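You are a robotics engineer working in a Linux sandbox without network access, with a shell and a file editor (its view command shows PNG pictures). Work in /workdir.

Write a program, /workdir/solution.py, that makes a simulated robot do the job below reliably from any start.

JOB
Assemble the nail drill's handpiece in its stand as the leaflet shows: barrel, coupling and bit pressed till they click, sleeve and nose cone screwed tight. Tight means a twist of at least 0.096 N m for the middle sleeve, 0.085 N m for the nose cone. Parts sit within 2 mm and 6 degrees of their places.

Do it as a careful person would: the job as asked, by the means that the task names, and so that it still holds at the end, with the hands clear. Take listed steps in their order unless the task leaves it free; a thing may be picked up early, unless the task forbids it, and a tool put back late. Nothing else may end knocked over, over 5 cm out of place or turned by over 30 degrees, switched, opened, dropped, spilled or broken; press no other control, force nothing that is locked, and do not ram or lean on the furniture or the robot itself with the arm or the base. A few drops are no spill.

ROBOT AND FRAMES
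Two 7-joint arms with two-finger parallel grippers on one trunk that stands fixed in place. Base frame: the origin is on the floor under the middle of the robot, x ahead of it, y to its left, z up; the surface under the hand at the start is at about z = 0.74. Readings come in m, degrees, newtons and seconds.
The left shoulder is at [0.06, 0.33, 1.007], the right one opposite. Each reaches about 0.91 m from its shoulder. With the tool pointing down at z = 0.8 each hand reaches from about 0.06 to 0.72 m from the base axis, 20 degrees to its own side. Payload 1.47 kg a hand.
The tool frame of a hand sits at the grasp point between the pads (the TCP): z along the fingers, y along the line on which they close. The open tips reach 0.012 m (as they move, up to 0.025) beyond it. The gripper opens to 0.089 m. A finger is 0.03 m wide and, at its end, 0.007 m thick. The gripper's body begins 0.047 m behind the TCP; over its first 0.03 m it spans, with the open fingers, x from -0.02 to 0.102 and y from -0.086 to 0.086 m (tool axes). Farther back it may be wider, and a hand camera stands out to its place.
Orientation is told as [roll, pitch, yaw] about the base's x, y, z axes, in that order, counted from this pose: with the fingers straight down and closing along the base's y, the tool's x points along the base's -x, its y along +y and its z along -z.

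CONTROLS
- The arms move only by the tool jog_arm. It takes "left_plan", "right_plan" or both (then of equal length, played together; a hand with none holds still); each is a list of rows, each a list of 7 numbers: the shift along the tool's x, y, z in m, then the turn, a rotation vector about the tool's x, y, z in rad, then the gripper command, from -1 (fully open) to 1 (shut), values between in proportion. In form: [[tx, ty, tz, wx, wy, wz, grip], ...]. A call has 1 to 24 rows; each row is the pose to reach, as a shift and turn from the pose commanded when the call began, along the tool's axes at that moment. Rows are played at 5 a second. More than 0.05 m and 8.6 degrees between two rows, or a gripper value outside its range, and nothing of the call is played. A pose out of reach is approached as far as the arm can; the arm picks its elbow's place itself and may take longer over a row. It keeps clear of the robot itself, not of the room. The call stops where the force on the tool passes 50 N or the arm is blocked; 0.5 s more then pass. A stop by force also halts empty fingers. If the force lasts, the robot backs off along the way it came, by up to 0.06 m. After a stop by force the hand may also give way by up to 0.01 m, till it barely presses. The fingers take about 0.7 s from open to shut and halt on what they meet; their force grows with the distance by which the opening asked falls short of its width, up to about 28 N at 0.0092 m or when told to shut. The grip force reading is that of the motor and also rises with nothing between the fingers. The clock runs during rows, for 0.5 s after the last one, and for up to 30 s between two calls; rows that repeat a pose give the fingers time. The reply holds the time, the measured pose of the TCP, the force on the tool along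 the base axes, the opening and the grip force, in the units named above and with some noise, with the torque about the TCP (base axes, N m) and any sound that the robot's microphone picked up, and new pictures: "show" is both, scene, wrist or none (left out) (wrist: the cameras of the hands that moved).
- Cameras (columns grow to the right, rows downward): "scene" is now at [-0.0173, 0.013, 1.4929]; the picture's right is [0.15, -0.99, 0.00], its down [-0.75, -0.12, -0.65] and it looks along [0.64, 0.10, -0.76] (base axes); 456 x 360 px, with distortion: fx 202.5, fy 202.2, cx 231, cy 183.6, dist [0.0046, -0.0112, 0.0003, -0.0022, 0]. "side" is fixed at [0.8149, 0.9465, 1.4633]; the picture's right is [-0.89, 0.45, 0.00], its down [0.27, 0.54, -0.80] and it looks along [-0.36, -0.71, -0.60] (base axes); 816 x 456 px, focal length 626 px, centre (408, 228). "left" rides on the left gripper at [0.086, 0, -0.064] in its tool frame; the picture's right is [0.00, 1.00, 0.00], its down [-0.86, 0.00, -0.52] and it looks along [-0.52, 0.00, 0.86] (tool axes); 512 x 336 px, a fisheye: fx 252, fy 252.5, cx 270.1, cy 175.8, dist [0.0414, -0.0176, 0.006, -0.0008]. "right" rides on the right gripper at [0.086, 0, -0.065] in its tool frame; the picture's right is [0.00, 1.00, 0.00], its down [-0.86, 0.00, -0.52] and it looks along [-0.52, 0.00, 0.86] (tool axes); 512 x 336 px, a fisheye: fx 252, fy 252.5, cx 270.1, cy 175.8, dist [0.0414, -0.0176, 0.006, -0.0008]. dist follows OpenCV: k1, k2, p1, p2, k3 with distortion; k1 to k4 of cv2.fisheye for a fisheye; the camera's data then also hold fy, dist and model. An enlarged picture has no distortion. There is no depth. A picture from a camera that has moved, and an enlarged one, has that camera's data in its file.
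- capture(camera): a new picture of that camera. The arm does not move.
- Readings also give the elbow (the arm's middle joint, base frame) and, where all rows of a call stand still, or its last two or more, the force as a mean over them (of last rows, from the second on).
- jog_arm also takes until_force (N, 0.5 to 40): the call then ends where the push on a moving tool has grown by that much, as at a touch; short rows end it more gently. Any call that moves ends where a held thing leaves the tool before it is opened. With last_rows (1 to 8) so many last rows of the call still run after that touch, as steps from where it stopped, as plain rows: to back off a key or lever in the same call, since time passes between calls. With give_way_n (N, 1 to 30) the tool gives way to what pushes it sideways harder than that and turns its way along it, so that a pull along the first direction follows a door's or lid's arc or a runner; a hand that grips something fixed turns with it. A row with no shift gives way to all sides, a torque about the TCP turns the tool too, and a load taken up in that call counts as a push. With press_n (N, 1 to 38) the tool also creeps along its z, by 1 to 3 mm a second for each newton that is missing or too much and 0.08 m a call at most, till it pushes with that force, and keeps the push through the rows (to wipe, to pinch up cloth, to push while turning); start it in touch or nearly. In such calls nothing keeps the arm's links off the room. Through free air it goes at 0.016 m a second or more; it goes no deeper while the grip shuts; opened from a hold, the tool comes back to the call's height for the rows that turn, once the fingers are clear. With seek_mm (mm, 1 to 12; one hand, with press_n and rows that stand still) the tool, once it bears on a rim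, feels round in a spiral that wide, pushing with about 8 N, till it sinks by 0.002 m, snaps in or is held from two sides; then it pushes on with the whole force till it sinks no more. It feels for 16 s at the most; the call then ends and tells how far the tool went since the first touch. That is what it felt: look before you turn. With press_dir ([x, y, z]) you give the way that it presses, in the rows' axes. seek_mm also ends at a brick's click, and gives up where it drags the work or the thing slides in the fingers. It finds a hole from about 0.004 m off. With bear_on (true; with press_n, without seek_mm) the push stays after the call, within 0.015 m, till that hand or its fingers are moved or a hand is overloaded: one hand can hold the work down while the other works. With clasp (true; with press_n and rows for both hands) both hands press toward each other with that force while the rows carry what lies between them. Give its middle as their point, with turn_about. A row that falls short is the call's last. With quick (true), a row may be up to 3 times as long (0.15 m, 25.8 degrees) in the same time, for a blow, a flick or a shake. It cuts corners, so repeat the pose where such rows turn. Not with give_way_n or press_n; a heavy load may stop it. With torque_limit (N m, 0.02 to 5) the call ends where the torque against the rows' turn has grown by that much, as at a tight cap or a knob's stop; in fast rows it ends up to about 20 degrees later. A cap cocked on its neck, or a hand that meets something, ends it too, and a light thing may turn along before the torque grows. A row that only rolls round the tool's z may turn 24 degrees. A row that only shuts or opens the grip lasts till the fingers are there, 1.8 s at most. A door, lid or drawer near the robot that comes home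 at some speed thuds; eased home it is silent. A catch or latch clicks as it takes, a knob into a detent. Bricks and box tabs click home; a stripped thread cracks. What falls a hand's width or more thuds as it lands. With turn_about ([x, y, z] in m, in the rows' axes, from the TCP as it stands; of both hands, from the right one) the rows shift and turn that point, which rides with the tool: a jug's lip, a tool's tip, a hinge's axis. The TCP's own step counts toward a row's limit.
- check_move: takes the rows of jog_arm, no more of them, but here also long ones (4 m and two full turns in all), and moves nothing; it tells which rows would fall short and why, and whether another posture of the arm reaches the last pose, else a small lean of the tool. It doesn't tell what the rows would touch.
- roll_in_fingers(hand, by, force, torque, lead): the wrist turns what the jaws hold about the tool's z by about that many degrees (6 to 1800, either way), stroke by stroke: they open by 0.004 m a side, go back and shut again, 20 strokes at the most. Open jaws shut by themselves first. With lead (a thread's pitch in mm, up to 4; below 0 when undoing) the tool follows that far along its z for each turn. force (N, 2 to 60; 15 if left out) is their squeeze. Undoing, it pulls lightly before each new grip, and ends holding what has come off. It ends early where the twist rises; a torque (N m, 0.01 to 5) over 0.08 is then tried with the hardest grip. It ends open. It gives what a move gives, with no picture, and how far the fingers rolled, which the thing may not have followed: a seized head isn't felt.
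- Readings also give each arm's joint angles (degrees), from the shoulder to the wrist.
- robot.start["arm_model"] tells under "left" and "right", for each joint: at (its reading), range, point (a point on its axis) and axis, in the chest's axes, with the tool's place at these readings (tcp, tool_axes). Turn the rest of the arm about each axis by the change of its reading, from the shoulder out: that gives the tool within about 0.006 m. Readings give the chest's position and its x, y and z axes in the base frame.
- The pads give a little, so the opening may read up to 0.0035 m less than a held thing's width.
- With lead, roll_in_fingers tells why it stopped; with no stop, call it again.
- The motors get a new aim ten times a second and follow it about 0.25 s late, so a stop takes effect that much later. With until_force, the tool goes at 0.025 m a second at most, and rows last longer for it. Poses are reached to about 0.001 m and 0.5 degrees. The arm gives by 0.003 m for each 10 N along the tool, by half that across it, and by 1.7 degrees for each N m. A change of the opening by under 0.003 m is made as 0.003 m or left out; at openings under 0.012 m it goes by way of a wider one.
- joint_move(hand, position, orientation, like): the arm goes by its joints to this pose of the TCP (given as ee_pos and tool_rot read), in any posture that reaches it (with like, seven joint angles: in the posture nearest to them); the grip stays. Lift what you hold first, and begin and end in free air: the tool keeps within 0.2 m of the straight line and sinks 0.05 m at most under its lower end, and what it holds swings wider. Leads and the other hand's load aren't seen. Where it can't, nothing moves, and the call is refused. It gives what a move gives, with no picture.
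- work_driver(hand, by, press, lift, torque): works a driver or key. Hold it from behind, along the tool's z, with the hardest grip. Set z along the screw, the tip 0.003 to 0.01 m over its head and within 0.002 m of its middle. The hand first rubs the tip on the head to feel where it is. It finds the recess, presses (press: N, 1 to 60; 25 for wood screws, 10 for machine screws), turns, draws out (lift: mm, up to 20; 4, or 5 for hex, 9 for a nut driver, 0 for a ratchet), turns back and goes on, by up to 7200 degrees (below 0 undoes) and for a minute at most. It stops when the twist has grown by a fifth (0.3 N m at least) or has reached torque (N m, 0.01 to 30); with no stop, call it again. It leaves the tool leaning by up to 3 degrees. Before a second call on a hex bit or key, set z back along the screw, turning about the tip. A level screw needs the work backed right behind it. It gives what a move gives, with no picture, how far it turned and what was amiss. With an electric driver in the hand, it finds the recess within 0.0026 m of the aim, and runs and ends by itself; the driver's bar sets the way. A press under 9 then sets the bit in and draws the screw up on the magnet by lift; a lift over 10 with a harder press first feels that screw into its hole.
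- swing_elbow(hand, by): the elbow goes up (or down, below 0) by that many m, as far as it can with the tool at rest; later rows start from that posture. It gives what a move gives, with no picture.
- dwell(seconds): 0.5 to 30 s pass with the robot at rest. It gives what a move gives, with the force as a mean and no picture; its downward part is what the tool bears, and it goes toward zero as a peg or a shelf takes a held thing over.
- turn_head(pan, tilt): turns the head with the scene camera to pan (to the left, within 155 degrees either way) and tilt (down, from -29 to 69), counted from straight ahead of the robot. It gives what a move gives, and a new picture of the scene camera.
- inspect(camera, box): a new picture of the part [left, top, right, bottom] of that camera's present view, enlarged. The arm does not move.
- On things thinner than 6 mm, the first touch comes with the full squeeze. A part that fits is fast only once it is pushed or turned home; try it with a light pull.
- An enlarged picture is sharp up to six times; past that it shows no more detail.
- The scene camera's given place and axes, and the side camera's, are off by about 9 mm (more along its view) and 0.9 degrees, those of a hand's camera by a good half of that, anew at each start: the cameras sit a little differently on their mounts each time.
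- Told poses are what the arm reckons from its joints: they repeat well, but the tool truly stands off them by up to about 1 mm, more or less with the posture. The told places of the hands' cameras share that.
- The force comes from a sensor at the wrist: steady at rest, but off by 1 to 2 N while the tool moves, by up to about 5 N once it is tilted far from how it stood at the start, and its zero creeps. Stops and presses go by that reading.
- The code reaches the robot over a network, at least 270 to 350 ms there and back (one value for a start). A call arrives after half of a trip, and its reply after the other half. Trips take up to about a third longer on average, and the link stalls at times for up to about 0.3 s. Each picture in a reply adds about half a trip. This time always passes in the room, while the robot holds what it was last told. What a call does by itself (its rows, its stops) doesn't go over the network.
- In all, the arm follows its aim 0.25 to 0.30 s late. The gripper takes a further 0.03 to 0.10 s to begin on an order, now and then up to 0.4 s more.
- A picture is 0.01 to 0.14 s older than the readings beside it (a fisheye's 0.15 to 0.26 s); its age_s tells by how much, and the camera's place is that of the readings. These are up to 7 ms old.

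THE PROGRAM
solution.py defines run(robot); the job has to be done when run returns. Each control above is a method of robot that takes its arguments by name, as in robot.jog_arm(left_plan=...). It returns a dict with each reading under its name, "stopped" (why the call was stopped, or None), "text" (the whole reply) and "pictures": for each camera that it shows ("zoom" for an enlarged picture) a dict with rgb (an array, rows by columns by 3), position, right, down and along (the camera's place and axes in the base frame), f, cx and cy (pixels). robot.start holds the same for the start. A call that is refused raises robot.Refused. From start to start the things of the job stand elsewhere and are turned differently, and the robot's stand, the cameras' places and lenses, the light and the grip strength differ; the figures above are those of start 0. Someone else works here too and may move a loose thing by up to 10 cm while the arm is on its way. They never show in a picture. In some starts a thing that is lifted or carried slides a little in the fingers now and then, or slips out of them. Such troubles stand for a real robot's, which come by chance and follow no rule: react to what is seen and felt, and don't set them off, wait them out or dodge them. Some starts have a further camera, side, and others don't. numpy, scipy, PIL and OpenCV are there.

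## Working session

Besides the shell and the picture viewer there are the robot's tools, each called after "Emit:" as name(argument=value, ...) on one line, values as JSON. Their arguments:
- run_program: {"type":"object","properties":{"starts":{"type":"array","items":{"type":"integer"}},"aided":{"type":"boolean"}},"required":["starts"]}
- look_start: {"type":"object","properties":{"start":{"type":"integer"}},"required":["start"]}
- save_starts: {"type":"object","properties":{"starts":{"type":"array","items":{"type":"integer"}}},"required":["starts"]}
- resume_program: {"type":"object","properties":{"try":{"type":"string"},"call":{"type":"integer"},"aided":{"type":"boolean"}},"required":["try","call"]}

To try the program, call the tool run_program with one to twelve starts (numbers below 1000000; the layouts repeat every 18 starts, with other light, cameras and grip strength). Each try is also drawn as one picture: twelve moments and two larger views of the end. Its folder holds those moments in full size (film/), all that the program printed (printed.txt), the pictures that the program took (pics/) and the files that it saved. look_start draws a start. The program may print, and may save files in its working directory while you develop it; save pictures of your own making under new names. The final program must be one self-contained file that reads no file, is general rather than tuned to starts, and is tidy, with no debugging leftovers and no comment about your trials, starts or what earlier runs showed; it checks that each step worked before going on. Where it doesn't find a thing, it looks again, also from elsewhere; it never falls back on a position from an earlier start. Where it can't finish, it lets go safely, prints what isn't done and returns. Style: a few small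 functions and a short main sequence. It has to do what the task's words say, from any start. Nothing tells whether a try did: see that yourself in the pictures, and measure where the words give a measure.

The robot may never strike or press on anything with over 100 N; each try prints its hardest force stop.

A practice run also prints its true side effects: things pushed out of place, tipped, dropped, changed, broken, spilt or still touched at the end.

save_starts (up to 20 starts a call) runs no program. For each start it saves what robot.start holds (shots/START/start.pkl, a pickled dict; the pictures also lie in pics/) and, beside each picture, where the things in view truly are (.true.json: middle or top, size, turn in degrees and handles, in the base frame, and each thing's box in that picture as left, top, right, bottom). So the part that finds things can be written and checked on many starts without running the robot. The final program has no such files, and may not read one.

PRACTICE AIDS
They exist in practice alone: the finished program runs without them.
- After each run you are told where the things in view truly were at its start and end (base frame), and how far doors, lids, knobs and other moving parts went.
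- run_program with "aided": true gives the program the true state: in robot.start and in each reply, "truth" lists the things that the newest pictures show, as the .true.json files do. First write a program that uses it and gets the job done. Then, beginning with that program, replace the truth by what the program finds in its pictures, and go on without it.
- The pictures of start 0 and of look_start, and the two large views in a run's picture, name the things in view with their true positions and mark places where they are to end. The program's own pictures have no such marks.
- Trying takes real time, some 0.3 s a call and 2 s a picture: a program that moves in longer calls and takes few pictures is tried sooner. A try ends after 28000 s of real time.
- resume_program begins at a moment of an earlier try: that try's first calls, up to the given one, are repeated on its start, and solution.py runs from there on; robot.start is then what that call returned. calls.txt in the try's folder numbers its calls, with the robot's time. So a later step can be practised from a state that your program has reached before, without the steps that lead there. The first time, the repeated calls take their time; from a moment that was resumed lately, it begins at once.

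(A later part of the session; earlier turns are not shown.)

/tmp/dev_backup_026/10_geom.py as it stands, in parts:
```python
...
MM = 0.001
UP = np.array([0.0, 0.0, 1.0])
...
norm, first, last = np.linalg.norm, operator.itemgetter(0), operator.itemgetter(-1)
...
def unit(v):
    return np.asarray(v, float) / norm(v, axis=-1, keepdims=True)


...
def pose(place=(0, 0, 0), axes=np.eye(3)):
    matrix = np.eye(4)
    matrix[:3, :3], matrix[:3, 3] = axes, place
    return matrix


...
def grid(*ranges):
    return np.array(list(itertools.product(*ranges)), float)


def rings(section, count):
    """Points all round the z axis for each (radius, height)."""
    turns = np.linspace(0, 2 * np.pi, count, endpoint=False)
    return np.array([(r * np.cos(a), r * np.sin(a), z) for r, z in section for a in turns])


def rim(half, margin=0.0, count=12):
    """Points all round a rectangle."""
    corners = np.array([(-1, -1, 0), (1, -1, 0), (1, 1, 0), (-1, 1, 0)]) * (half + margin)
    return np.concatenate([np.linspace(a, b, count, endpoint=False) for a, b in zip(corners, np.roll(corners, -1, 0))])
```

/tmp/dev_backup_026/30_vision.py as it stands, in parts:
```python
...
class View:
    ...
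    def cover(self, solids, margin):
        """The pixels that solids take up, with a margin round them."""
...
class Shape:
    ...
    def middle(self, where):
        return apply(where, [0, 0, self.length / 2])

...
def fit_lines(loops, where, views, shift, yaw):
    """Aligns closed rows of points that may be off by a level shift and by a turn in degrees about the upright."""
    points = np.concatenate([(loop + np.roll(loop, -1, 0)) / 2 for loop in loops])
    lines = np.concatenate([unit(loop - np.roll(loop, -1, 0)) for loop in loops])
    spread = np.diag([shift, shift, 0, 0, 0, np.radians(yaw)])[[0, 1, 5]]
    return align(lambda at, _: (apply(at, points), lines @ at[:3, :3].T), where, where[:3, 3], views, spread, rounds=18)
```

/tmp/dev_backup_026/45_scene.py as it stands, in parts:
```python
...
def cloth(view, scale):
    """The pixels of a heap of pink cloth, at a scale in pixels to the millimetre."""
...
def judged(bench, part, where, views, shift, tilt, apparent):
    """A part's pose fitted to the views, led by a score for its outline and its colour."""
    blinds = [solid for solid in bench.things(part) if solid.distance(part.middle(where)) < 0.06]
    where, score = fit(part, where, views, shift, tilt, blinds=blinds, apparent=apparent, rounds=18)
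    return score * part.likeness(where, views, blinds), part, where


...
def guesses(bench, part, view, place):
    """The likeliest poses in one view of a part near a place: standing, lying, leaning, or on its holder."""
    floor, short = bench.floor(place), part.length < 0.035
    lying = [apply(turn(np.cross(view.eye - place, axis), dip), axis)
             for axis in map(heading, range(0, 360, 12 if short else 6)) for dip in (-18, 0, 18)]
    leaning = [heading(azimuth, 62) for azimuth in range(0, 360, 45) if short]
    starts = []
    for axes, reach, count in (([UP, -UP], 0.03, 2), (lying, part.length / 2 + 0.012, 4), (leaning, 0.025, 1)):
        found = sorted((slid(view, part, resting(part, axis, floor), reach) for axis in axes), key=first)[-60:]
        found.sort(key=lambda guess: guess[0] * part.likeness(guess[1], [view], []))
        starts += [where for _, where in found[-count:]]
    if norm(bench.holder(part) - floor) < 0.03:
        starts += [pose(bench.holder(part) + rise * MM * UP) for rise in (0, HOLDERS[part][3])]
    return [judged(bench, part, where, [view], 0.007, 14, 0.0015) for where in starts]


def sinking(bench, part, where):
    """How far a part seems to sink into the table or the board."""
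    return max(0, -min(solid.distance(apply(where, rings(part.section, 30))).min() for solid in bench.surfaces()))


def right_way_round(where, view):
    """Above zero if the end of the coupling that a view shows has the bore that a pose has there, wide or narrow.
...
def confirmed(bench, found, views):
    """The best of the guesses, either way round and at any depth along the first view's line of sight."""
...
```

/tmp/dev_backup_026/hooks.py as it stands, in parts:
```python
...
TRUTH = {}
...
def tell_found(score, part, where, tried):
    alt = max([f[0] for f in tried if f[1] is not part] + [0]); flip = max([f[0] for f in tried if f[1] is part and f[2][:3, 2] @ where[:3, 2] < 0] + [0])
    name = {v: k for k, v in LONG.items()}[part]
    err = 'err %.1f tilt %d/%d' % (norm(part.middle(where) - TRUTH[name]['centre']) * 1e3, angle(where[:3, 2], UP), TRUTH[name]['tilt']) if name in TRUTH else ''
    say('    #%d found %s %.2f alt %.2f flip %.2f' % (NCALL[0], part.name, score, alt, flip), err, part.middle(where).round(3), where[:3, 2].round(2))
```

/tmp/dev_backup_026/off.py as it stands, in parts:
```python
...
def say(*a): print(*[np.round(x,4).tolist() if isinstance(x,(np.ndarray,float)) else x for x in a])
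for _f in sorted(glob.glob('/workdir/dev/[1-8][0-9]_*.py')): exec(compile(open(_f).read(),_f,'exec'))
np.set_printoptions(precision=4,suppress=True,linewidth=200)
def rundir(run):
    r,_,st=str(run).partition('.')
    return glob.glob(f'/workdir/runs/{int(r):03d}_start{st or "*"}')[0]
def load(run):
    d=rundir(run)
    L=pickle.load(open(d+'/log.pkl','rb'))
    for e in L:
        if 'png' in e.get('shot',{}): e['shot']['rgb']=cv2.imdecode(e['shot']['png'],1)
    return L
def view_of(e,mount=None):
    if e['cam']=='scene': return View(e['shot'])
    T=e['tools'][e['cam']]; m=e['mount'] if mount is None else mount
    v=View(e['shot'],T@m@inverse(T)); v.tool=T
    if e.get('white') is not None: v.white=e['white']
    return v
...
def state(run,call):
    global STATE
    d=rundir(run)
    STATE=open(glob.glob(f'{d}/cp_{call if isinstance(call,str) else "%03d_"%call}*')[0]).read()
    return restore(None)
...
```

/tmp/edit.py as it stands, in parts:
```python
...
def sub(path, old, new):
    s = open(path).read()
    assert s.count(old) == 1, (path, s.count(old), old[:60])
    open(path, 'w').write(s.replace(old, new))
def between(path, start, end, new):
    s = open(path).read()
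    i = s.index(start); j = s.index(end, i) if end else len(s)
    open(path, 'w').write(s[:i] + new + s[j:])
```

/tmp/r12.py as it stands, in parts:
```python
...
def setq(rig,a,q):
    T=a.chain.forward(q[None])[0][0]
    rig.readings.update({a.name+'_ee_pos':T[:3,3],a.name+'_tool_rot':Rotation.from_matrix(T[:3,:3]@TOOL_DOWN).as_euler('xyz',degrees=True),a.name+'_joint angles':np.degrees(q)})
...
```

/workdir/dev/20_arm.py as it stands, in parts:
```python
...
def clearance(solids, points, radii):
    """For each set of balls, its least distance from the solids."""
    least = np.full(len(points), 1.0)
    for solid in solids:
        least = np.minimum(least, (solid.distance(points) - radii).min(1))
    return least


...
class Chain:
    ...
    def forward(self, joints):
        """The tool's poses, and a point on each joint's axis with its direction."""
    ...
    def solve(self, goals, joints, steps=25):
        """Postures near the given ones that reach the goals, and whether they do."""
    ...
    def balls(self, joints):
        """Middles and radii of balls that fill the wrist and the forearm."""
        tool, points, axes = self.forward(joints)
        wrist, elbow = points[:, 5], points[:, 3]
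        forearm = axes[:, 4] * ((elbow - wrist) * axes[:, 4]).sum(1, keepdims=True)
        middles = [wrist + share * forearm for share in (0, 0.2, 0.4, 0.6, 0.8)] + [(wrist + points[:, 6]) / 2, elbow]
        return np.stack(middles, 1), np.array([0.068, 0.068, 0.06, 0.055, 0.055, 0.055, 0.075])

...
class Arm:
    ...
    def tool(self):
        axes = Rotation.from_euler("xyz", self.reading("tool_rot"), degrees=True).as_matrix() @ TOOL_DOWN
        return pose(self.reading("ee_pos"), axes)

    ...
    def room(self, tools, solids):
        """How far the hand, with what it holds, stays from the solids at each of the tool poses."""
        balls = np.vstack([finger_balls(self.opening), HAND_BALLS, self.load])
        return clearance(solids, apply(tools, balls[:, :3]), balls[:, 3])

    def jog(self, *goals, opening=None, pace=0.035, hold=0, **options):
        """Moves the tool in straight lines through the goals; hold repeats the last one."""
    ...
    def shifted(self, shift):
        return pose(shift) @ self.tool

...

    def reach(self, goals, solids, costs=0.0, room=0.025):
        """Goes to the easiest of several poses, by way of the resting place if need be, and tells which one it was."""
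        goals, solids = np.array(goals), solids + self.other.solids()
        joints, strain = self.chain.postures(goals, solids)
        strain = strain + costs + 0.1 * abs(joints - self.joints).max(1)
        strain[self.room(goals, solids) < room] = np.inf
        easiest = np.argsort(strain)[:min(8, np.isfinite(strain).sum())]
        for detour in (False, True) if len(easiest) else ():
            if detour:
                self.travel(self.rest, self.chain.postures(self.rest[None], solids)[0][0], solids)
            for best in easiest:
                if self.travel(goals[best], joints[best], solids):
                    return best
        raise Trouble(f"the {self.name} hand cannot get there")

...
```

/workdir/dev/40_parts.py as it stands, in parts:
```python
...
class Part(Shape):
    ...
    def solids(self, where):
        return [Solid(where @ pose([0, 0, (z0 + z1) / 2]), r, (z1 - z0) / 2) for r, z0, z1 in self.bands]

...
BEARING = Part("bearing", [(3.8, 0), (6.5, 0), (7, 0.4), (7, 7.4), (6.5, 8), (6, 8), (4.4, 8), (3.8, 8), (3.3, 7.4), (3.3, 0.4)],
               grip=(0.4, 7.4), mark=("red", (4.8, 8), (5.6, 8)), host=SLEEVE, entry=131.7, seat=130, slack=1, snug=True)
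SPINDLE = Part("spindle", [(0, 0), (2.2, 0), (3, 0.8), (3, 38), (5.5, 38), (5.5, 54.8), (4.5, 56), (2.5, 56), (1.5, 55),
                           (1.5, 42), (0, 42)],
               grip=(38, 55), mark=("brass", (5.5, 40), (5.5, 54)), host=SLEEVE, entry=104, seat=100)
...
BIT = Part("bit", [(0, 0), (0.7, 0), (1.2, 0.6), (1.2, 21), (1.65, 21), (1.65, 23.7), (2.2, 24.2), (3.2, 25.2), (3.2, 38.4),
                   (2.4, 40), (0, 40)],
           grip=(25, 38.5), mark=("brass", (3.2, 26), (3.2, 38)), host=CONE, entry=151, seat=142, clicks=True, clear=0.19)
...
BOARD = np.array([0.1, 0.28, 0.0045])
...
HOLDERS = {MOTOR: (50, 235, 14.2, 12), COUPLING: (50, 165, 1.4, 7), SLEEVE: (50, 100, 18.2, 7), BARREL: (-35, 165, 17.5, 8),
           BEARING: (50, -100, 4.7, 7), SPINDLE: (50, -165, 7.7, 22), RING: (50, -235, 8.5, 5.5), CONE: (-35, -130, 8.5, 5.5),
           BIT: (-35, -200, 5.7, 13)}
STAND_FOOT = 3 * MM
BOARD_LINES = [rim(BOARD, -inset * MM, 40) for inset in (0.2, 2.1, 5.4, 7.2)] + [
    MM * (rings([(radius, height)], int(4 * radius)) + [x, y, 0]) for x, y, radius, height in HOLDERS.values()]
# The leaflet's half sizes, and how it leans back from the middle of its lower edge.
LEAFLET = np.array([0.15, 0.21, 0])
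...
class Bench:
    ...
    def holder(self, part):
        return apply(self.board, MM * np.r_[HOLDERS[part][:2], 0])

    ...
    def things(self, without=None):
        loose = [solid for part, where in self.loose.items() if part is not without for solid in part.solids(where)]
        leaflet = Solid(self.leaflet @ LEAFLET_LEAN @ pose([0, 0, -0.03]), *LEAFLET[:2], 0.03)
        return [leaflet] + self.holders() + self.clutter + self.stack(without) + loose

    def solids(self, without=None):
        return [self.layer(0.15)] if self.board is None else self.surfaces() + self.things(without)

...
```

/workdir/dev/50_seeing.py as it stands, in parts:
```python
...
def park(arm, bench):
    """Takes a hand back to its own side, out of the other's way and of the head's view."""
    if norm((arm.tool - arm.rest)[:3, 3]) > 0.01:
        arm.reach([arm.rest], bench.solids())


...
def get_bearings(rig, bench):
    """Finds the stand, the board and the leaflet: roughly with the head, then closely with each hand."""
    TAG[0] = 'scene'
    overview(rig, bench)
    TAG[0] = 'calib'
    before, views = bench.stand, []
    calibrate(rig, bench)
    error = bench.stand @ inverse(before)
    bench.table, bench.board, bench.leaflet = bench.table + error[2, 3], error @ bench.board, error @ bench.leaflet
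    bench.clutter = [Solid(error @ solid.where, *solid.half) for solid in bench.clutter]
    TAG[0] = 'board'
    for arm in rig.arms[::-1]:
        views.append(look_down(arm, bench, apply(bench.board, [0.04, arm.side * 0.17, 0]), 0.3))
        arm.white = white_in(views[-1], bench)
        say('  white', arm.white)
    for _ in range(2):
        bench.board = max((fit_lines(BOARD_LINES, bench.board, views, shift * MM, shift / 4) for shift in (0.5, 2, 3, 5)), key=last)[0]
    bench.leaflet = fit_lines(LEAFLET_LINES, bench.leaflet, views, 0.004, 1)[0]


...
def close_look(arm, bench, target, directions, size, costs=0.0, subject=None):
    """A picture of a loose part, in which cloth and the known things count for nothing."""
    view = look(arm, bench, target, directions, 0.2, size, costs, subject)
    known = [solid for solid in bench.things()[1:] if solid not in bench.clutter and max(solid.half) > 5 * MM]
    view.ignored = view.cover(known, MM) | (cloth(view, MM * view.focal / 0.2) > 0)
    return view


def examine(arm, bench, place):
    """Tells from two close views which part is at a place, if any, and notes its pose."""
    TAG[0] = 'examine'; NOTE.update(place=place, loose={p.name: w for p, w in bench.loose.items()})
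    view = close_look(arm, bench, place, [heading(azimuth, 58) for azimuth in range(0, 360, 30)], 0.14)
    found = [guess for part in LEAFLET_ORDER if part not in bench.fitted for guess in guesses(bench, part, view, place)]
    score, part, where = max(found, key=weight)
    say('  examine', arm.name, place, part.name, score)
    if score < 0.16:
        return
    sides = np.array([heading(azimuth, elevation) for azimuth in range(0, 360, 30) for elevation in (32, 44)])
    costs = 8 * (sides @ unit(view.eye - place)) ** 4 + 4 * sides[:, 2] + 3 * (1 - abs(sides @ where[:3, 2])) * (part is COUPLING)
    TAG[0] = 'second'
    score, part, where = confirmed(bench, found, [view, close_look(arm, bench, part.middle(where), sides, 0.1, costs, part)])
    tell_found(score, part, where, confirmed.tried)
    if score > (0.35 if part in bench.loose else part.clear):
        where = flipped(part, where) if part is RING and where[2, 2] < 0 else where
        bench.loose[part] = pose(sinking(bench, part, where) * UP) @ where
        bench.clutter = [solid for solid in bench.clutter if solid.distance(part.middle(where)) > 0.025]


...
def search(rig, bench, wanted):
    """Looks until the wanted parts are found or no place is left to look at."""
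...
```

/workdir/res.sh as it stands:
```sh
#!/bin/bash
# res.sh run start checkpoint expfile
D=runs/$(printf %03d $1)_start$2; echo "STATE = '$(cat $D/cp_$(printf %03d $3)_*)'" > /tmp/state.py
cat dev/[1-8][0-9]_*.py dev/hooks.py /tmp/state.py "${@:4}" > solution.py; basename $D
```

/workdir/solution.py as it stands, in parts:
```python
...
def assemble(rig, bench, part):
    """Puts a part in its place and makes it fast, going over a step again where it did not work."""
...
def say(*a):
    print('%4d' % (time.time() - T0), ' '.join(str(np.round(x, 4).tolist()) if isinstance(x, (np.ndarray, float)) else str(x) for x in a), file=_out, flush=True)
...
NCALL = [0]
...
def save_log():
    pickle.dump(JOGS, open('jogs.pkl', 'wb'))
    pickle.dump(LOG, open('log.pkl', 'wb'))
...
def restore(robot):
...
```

```bash
cd /workdir; python3 - <<'EOF'
exec(open('/tmp/edit.py').read())
D='/workdir/dev/'
between(D+'40_parts.py', "BOARD_LINES = ", "# The leaflet's half", """HOLDER_LINES = [MM * (rings([(radius, height)], int(4 * radius)) + [x, y, 0]) for x, y, radius, height in HOLDERS.values()]
BOARD_LINES = HOLDER_LINES + [rim(BOARD, -inset * MM, 40) for inset in (0.2, 2.1, 5.4, 7.2)]
""")
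between(D+'50_seeing.py', "    for _ in range(2):\n        bench.board", "    bench.leaflet = fit_lines", """    for lines, shifts in ((BOARD_LINES, (2, 3, 5)), (HOLDER_LINES, (1, 2, 3)), (BOARD_LINES, (0.5,))):
        bench.board = max((fit_lines(lines, bench.board, views, shift * MM, shift / 5) for shift in shifts), key=last)[0]
""")
sub(D+'45_scene.py', '''    if norm(bench.holder(part) - floor) < 0.03:
        starts += [pose(bench.holder(part) + rise * MM * UP) for rise in (0, HOLDERS[part][3])]
    return [judged(bench, part, where, [view], 0.007, 14, 0.0015) for where in starts]
''', '''    return [judged(bench, part, where, [view], 0.007, 14, 0.0015) for where in starts]


def holder_guesses(bench, views, place):
    """The poses in which parts would stand in or on their holders near a place."""
    return [judged(bench, part, pose(bench.holder(part) + rise * MM * UP), views, 0.002, 4, 0.0015)
            for part in LEAFLET_ORDER if part not in bench.fitted and norm((bench.holder(part) - place)[:2]) < 0.03
            for rise in (0, HOLDERS[part][3])]
''')
sub(D+'45_scene.py', "standing, lying, leaning, or on its holder.", "standing, lying or leaning.")
sub(D+'50_seeing.py', '''    score, part, where = max(found, key=weight)
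''', '''    score, part, where = max(found + holder_guesses(bench, [view], place), key=weight)
''')
sub(D+'50_seeing.py', '''    score, part, where = confirmed(bench, found, [view, close_look(arm, bench, part.middle(where), sides, 0.1, costs, part)])
''', '''    views = [view, close_look(arm, bench, part.middle(where), sides, 0.1, costs, part)]
    score, part, where = confirmed(bench, found + holder_guesses(bench, views, place), views)
''')
EOF
cat > /tmp/bit.py <<'EOF'
exec(open('/workdir/dev/off.py').read())
for run in sys.argv[1:]:
    L=load(run); rig,bench,_=state(run,'*searched')
    views=[view_of(e) for e in L if e['tag']=='board'][:2]
    for lines, shifts in ((BOARD_LINES, (2, 3, 5)), (HOLDER_LINES, (1, 2, 3)), (BOARD_LINES, (0.5,))):
        bench.board = max((fit_lines(lines, bench.board, views, shift * MM, shift / 5) for shift in shifts), key=last)[0]
    byname={p.name:p for p in LEAFLET_ORDER}
    for k,e in enumerate(L):
        if e['tag']=='examine' and L[k+1]['tag']=='second' and min(norm(e['note']['place'][:2]-bench.holder(p)[:2]) for p in (BIT,BEARING,SPINDLE))<0.025:
            bench.loose={byname[n]:w for n,w in e['note']['loose'].items()}; place=e['note']['place']
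            views=[]; TRUTH.update(L[k+1]['truth'])
            for x in (e,L[k+1]):
                v=view_of(x); known=[s for s in bench.things()[1:] if s not in bench.clutter and max(s.half)>5*MM]
                v.ignored=v.cover(known,MM)|(cloth(v,MM*v.focal/0.2)>0); views.append(v)
            found=[g for p in LEAFLET_ORDER for g in guesses(bench,p,views[0],place)]
            s,p,w=max(found+holder_guesses(bench,views[:1],place),key=weight); print(run,e['n'],'first',p.name,round(s,2),end=' ')
            tell_found(*confirmed(bench,found+holder_guesses(bench,views,place),views),confirmed.tried)
EOF
python3 /tmp/bit.py 26.42 26.35 > /tmp/r1.txt 2>&1 & python3 /tmp/bit.py 26.44 26.45 > /tmp/r2.txt 2>&1; wait; cat /tmp/r1.txt /tmp/r2.txt
```

```text
26.42 79 first spindle 0.48     #357 found spindle 0.44 alt 0.21 flip 0.09 err 0.6 tilt 1/0 [0.643, -0.065, 0.777] [-0.01, 0.02, 1.0]
26.42 130 first bearing 0.39     #357 found bearing 0.41 alt 0.11 flip 0.32 err 0.7 tilt 0/0 [0.642, 0.0, 0.76] [0.0, 0.0, 1.0]
26.42 139 first bit 0.46     #357 found bit 0.46 alt 0.10 flip 0.14 err 1.3 tilt 3/3 [0.557, -0.1, 0.768] [-0.06, 0.02, 1.0]
26.35 48 first spindle 0.52     #117 found spindle 0.52 alt 0.08 flip 0.09 err 1.9 tilt 0/0 [0.71, -0.165, 0.778] [0.0, 0.01, 1.0]
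26.35 107 first bearing 0.4     #117 found bearing 0.45 alt 0.11 flip 0.37 err 1.8 tilt 0/0 [0.709, -0.1, 0.76] [0.01, -0.0, 1.0]
26.35 115 first bit 0.54     #117 found bit 0.60 alt 0.10 flip 0.24 err 1.4 tilt 3/3 [0.624, -0.2, 0.769] [-0.05, 0.01, 1.0]
26.44 73 first spindle 0.51     #250 found spindle 0.39 alt 0.15 flip 0.07 err 0.9 tilt 0/0 [0.692, -0.115, 0.778] [-0.01, 0.01, 1.0]
26.44 107 first bearing 0.43     #250 found bearing 0.47 alt 0.11 flip 0.38 err 0.6 tilt 0/0 [0.692, -0.05, 0.76] [-0.0, -0.0, 1.0]
26.44 115 first bit 0.49     #250 found bit 0.50 alt 0.09 flip 0.13 err 1.8 tilt 2/3 [0.607, -0.151, 0.768] [-0.03, -0.02, 1.0]
26.44 898 first nose cone 0.15     #250 found bearing 0.12 alt 0.09 flip 0.12 err 173.7 tilt 169/24 [0.69, -0.052, 0.752] [-0.18, -0.03, -0.98]
26.45 56 first spindle 0.47     #122 found spindle 0.35 alt 0.12 flip 0.10 err 1.1 tilt 0/0 [0.65, -0.164, 0.776] [-0.0, 0.01, 1.0]
26.45 112 first bearing 0.43     #122 found bearing 0.36 alt 0.10 flip 0.29 err 1.2 tilt 1/0 [0.648, -0.097, 0.759] [0.02, -0.01, 1.0]
26.45 118 first bit 0.57     #122 found bit 0.47 alt 0.09 flip 0.13 err 1.2 tilt 2/3 [0.563, -0.198, 0.769] [-0.04, 0.01, 1.0]
```

```bash
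cd /workdir; cat > /tmp/r30.py <<'EOF'
exec(open('/tmp/r12.py').read().split("if __name__")[0])
rig,bench,_=state('26.30','*done_middle_sleeve'); L=load('26.30'); J=pickle.load(open(rundir('26.30')+'/jogs.pkl','rb'))
e=[e for e in L if e['tag']=='measure bearing'][0]; print(e['n'],e['cam'])
bench.loose.pop(BEARING); bench.fitted[BEARING]=0.131
j=[x for x in J if x[1]<=e['n'] and x[0]=='right'][-1]; setq(rig,rig.right,j[9]); rig.readings['right_width']=e['widths']['right']; rig.readings['left_width']=e['widths']['left']
a=rig.left; S=bench.solids()+a.other.solids()
q,st=a.chain.postures(e['tools']['left'][None],S); print(np.degrees(q).round(),st,e['tools']['left'][:3,2:].T); 
jl=[x for x in J if x[1]<=e['n'] and x[0]=='left'][-1]; print(jl[1],np.degrees(jl[9]).round())
setq(rig,a,q[0])
ends=np.array([a.tool,a.rest]); jr=a.chain.postures(a.rest[None],S)[0][0]; print(np.degrees(jr).round())
for up, back in ((0, 0), (0.04, 0), (0.09, 0.02), (0.04, 0.05), (0.15, 0.06), (0.09, 0.1), (0.22, 0.1), (0.15, 0.17), (0.26, 0.25)):
    raised = ends.copy()
    raised[:, 2, 3] = np.maximum(ends[:, 2, 3], ends[:, 2, 3].min() + up)
    raised[:, 0, 3] -= np.clip(ends[:, 0, 3] - 0.4, 0, back)
    postures, reached = a.chain.solve(raised, np.array([a.joints, jr]))
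    path = np.linspace(*postures, 30)
    rises = np.concatenate([np.linspace(end, top, 8) for end, top in zip(ends, raised)])
    print(up,back,reached,a.room(a.chain.forward(path)[0], S).min(),clearance(S, *a.chain.balls(path)).min(),a.room(rises,S).min(),a.room(ends,S))
EOF
python3 /tmp/r30.py
```

```text
381 left
[[  40.   28.   18.  114. -107.   68.  -89.]] [1.6146] [[ 0.9642  0.1109 -0.241 ]
 [ 0.5503 -0.0689  0.9173]]
366 [  38.   28.   20.  114. -108.   68.  -89.]
[-18. -39.  -0. 145.   0.  74. 162.]
0 0 [ True  True] -0.0019078553018824218 0.02561592889374218 -0.001907855301882283 [-0.0019  0.227 ]
0.04 0 [ True  True] -0.0019078553018822136 0.02740493769179409 -0.001907855301882283 [-0.0019  0.227 ]
0.09 0.02 [ True  True] -2.9883679873582425e-06 0.025411063589892154 -0.001907855301882283 [-0.0019  0.227 ]
0.04 0.05 [ True  True] 0.0033366471886965288 0.02111633869587657 -0.001907855301882283 [-0.0019  0.227 ]
0.15 0.06 [ True  True] -0.0035013698926906096 0.027805175394125144 -0.0035013698926910537 [-0.0019  0.227 ]
0.09 0.1 [ True  True] 0.00474910188826945 0.03396207061506213 -0.001907855301882283 [-0.0019  0.227 ]
0.22 0.1 [ True  True] 0.0047491018882694774 0.04068655769895411 -0.006306412948070262 [-0.0019  0.227 ]
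0.15 0.17 [ True  True] 0.01103420495663109 0.06098538903993934 -0.001907855301882283 [-0.0019  0.227 ]
0.26 0.25 [ True  True] 0.012598288021396183 0.06598409152534104 -0.001907855301882283 [-0.0019  0.227 ]
```

```bash
cd /workdir; python3 - <<'EOF'
exec(open('/tmp/edit.py').read())
D='/workdir/dev/'
sub(D+'20_arm.py', '''    def reach(self, goals''', '''    def withdraw(self, solids):
        """Takes a hand that is close to something a little way toward more room."""
        if self.room(self.tool[None], solids)[0] < 0.02:
            ways = [np.linspace(self.tool, self.shifted(0.04 * unit(way)), 9)[1:] for way in grid(*[(-1, 0, 1)] * 3) if way.any()]
            self.jog(max(ways, key=lambda way: self.room(way, solids).min() + self.room(way, solids).mean())[-1], pace=0.01)

    def reach(self, goals''')
sub(D+'20_arm.py', '''            if detour:
''', '''            if detour:
                self.withdraw(solids)
''')
EOF
cat >> /tmp/r30.py <<'EOF'
t=a.tool; a.withdraw(S); print((a.tool-t)[:3,3],a.room(a.tool[None],S)); park(a,bench); print(a.tool)
EOF
python3 /tmp/r30.py | tail -5; sed -i 's/> 2400/> 3200/' dev/hooks.py; cat /tmp/e14.py; ls runs/026_start44/cp*
```

```text
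[-0.    0.04 -0.  ] [0.0381]
[[-1.   -0.   -0.    0.33]
 [-0.    1.    0.    0.42]
 [ 0.    0.   -1.    1.  ]
 [ 0.    0.    0.    1.  ]]
def run(robot):
    rig, bench, _ = restore(robot)
    try:
        bench.lose(BEARING, bench.on_axis(0))
        say('result', assemble(rig, bench, BEARING))
    except Exception:
        say(traceback.format_exc())
    save_log()
runs/026_start44/cp_250_searched.txt
runs/026_start44/cp_305_done_barrel.txt
runs/026_start44/cp_341_done_motor.txt
runs/026_start44/cp_406_done_coupling.txt
runs/026_start44/cp_469_done_middle_sleeve.txt
```

```bash
cd /workdir; cat > /tmp/e44.py <<'EOF'
def run(robot):
    rig, bench, _ = restore(robot)
    try:
        NCALL[0] = 517
        bench.loose.pop(BEARING); bench.fitted[BEARING] = 0.1302
        for arm in rig.arms: arm.asked = arm.opening
        for part in LEAFLET_ORDER[4:]:
            ok = assemble(rig, bench, part); say('result', part.name, ok)
            if not ok: break
            bench.fitted[part] = part.seat
    except Exception:
        say(traceback.format_exc())
    save_log()
EOF
./res.sh 26 44 469 /tmp/e44.py; python3 -m py_compile solution.py; sed -n 515,519p runs/026_start44/calls.txt
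```

```text
026_start44
515 1279.6 s jog_arm
516 1280.9 s jog_arm
517 1281.2 s inspect
518 1283.8 s jog_arm
519 1287.3 s joint_move
```

Emit:
resume_program(try="026_start44", call=517, aided=true)

```text
start 44: the program ran to its end; ended at 2455 s after 646 calls; force stops 0; side effects: none; picture: runs/027_start44/film.png
truly, at the start (base frame, m): handpiece stand middle [0.652, 0.05, 0.772], turned -90.0 degrees; drill motor middle [0.769, 0.372, 0.774], turned -132.0 degrees; ball bearing middle [0.692, -0.05, 0.76], turned -90.0 degrees; chuck spindle middle [0.692, -0.115, 0.777], turned -90.0 degrees; lock ring middle [0.591, -0.098, 0.758], turned 143.0 degrees; handpiece barrel middle [0.637, 0.328, 0.762], turned -111.0 degrees; shaft coupling middle [0.649, -0.055, 0.755], turned -65.0 degrees; middle sleeve middle [0.649, 0.17, 0.763], turned -39.0 degrees; nose cone middle [0.608, -0.043, 0.763], turned 113.0 degrees; carbide barrel bit middle [0.606, -0.15, 0.769], turned -90.0 degrees; handpiece lesson board middle [0.642, 0.05, 0.755], turned -90.0 degrees
truly, at the end (base frame, m): handpiece stand middle [0.652, 0.051, 0.772], turned -90.0 degrees; drill motor middle [0.652, 0.05, 0.813], turned 148.0 degrees; ball bearing middle [0.652, 0.05, 0.888], turned -73.0 degrees; chuck spindle middle [0.652, 0.05, 0.882], turned -67.0 degrees; lock ring middle [0.591, -0.098, 0.758], turned 143.0 degrees; handpiece barrel middle [0.652, 0.051, 0.797], turned 83.0 degrees; shaft coupling middle [0.652, 0.05, 0.848], turned 84.0 degrees; middle sleeve middle [0.653, 0.05, 0.852], turned 72.0 degrees; nose cone middle [0.609, -0.043, 0.763], turned 113.0 degrees; carbide barrel bit middle [0.606, -0.15, 0.769], turned -90.0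 degrees; handpiece lesson board middle [0.642, 0.05, 0.755], turned -90.0 degrees; leaflet middle [0.882, 0.064, 0.873], turned -83.0 degrees
Trouble: the spindle does not go in.
Trouble: the spindle is not home.
Trouble: the spindle is not home.
Trouble: the spindle is not home.
Trouble: the spindle is not home.
Trouble: the spindle is not home.
Trouble: the spindle is not home.
Trouble: the spindle is not home.
Trouble: the spindle is not home.
Trouble: the spindle is not home.
```

```bash
cd /workdir; grep -v "calib\|register\|truth stand\|  plan" runs/027_start44/out.txt | cut -c1-150 | head -90
```

```text
1105   over left [0.3681, -2.8769, 1.9456] 24.9933 0.4183 -3.9 [210.0, 0.0]
1109     press [-0.0485, -0.4365, 1.767] [0.3, 0.9, 0.0] 3.538
1111     press [0.1515, -0.1365, 1.367] [-0.8, 0.1, 4.8] 3.138
1113     press [0.3515, -0.1365, 1.167] [-0.2, 0.3, 8.2] 2.938
1116     press [0.7515, -0.5365, 0.967] [-1.1, 0.7, 11.5] 2.738
1118     press [0.9515, -0.6365, 0.867] [-1.4, 0.7, 14.7] 2.638
1121     press [0.5515, -0.3365, 0.167] [-0.4, -0.2, 17.4] 1.938
1123     press [0.5515, -0.4365, 0.067] [-0.4, 0.2, 21.3] 1.838
1126     press [0.6515, -0.5365, -0.133] [-0.4, -0.1, 24.8] 1.638
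1129     press [0.7515, -0.6365, -0.233] [-1.2, 0.0, 27.3] 1.538
1131     press [0.4515, -0.3365, -0.333] [0.0, -1.2, 29.4] 1.438
1134     press [0.3515, -0.2365, -0.333] [-0.6, -0.8, 30.7] 1.438
1136     press [0.1515, -0.1365, -0.333] [0.0, -1.0, 31.5] 1.438
1138     press [-0.1485, -0.3365, -0.333] [-0.2, -0.7, 32.8] 1.438
1141     press [-0.1485, -0.2365, -0.333] [-0.2, -1.6, 33.7] 1.438
1143     press [-0.1485, -0.1365, -0.333] [-0.9, -1.4, 35.0] 1.438
1148     released [5.3212, -5.1117, 28.08] [1.7515, -0.8365, 20.467]
1153   measured [0.5868, -0.1026, 129.8063] tilt 6.9574 0.326
1153    truth bearing [0.653, 0.05, 0.887] yaw -74.0 tilt 19 [0.881, 0.894]
1153 result bearing True
1157   grasp right 0.02 [[0.234, 0.11, -0.966], [-0.005, -0.002, 0.067]] direct
1169   last look 0.6188 [-0.4139, -0.0198, -0.0936] 0.8872
1173   at grasp [-0.1865, -0.4659, 0.1002] [-0.6, -0.6, 0.9] None
1174   closed 0.0105 27.5 [-0.3, -0.6, 0.7]
1179   lifted 0.0105 [-0.1, -0.5, 0.2]
1205   held [-1.179, -0.0051, -0.9761] tilt 0.9577 score [0.4, 0.4, 0.4, 0.4] off [-1.7843, -1.0661]
1211   poised [-0.3313, -0.2856, 140.1621] [0.0, -0.5, 0.6]
1216   #578 jog_arm stopped in row 9 (right hand): the force on the tool changed by as much as was asked; the commanded pose now lies on the row's lin
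1216   lowered to [-0.1313, -0.0856, 134.6621] [-0.2, -0.6, 1.3]
1216    truth spindle [0.653, 0.051, 0.915] yaw -69.0 tilt 1 [0.886, 0.943]
1230   wiggled to [-0.3284, 0.0444, 134.3783] [-0.3, -0.9, 4.9]
1230    truth spindle [0.652, 0.051, 0.914] yaw -68.0 tilt 1 [0.886, 0.943]
1251   held [0.5279, -0.1377, 0.4842] tilt 1.5688 score [0.41, 0.41, 0.41, 0.41] off [-0.2496, -0.178]
1263   poised [0.4552, -0.3667, 139.9593] [-0.7, -0.3, 0.4]
1268   #597 jog_arm stopped in row 9 (right hand): the force on the tool changed by as much as was asked; the commanded pose now lies on the row's lin
1268   lowered to [0.4552, 0.1333, 134.8593] [-0.4, -0.4, 0.8]
1268    truth spindle [0.652, 0.05, 0.914] yaw -68.0 tilt 0 [0.886, 0.943]
1281   wiggled to [0.3306, 0.4227, 134.3692] [-0.4, -0.6, 3.6]
1281    truth spindle [0.652, 0.05, 0.914] yaw -68.0 tilt 1 [0.886, 0.942]
1298   held [-0.6345, -1.0232, -0.0205] tilt 1.1131 score [0.39, 0.39, 0.39, 0.39] off [-0.3793, -0.69]
1306   poised [-0.2807, 0.0509, 140.2349] [-0.3, -0.5, 0.6]
1311   #614 jog_arm stopped in row 10 (right hand): the force on the tool changed by as much as was asked; the commanded pose now lies on the row's li
1311   lowered to [-0.3717, -0.5264, 133.3253] [-0.3, -0.7, 0.6]
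1311    truth spindle [0.652, 0.05, 0.914] yaw -68.0 tilt 0 [0.886, 0.942]
1323   wiggled to [0.3582, 0.5115, 133.1333] [-1.2, -1.6, 5.3]
1323    truth spindle [0.652, 0.051, 0.914] yaw -68.0 tilt 0 [0.885, 0.942]
1343   held [0.2715, -1.4094, 1.1947] tilt 0.4152 score [0.42, 0.42, 0.42, 0.42] off [-0.5181, -0.9177]
1353   poised [-0.7639, 0.1759, 139.9806] [-0.6, -0.1, 0.9]
1358   #632 jog_arm stopped in row 9 (right hand): the force on the tool changed by as much as was asked; the commanded pose now lies on the row's lin
1358   lowered to [-0.1121, 0.2673, 134.0468] [0.1, -0.8, 0.3]
1358    truth spindle [0.651, 0.052, 0.913] yaw -68.0 tilt 1 [0.885, 0.942]
1371   wiggled to [-0.63, 0.2493, 128.1553] [-0.1, -0.3, 0.7]
1371    truth spindle [0.651, 0.052, 0.908] yaw -68.0 tilt 1 [0.879, 0.936]
1387   held [-0.4641, -0.841, -0.669] tilt 1.1785 score [0.44, 0.44, 0.44, 0.44] off [-0.9941, -0.9917]
1397   poised [-0.2136, 0.3049, 139.4785] [0.4, 0.0, 1.1]
1403   #649 jog_arm stopped in row 11 (right hand): the force on the tool changed by as much as was asked; the commanded pose now lies on the row's li
1403   lowered to [-0.0946, 0.1153, 132.2011] [0.2, -0.1, 1.4]
1403    truth spindle [0.651, 0.052, 0.912] yaw -68.0 tilt 1 [0.884, 0.94]
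1416   wiggled to [-1.3386, 0.2026, 104.7575] [-0.2, -0.4, 1.0]
1416    truth spindle [0.65, 0.052, 0.885] yaw -67.0 tilt 2 [0.856, 0.913]
1441   held [-1.3352, -1.7796, 0.3648] tilt 3.9982 score [0.21, 0.21, 0.15, 0.17] off [-2.6738, -1.577]
1441   checked 105.1223
1441    truth spindle [0.65, 0.052, 0.885] yaw -67.0 tilt 2 [0.856, 0.913]
1447 TROUBLE the spindle does not go in
1447    truth spindle [0.65, 0.052, 0.926] yaw -67.0 tilt 2 [0.897, 0.954]
1463   #665 jog_arm stopped in row 12 (right hand): the force on the tool changed by as much as was asked; the commanded pose now lies on the row's li
1463   put down [0.3974, 0.0177, 22.7253] [-0.5, -0.6, 0.9]
1472   examine right [0.6918, -0.1142, 0.7645] lock ring 0.2242
1480     #673 found nose cone 0.10 alt 0.10 flip 0.06 err 121.7 tilt 31/0 [0.694, -0.129, 0.775] [0.5, -0.17, 0.85]
1485   survey [0.6918, -0.1142, 0.7645] [0.23, 0.22, 0.18, 0.17, 0.15, 0.13, 0.12]
1490   examine right [0.6628, -0.0503, 0.7585] nose cone 0.1195
1498   examine right [0.582, -0.0724, 0.7585] nose cone 0.2087
1507     #686 found nose cone 0.14 alt 0.12 flip 0.12 err 61.0 tilt 97/0 [0.564, -0.086, 0.761] [0.99, -0.01, -0.12]
1511   survey [0.7412, -0.0567, 0.7495] []
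1514   survey [0.5412, -0.0573, 0.7495] [0.35, 0.2, 0.16, 0.15, 0.14, 0.13]
1520   examine right [0.6663, -0.1797, 0.7585] bit 0.4163
1525   survey [0.7418, -0.2767, 0.7495] [0.45, 0.15, 0.14, 0.14, 0.13, 0.13]
1531   examine right [0.6746, -0.1816, 0.7585] bit 0.419
1539     #702 found spindle 0.48 alt 0.33 flip 0.12 err 0.8 tilt 86/86 [0.693, -0.161, 0.754] [-0.6, -0.8, 0.06]
1543   grasp right 0.02 [[0.115, -0.978, -0.174], [0.001, 0.022, 0.06]] direct
1550   last look 0.3809 [-0.8235, -0.5582, -0.2047] 0.9453
1553   at grasp [0.5884, -0.1864, 0.1875] [-0.5, -0.5, 1.8] None
1558   closed 0.0105 27.3 [-3.3, 1.2, 3.1]
1565   lifted 0.0105 [-0.2, -0.2, 0.7]
1593   held [0.9725, -0.8889, 0.4646] tilt 1.0198 score [0.45, 0.45, 0.45, 0.45] off [1.7207, -1.3802]
1601   poised [-0.0232, -0.3593, 139.6502] [-0.2, -0.3, 0.7]
1619   #728 jog_arm stopped in row 7 (right hand): the force on the tool changed by as much as was asked; the commanded pose now lies on the row's lin
1619   lowered to [1.1256, -0.1905, 102.5508] [0.2, -0.4, 1.4]
1619    truth spindle [0.651, 0.051, 0.882] yaw -11.0 tilt 1 [0.854, 0.911]
1646   held [-2.159, 0.8572, -0.0749] tilt 1.5307 score [0.29, 0.29, 0.3, 0.29] off [-1.0334, 0.6667]
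```

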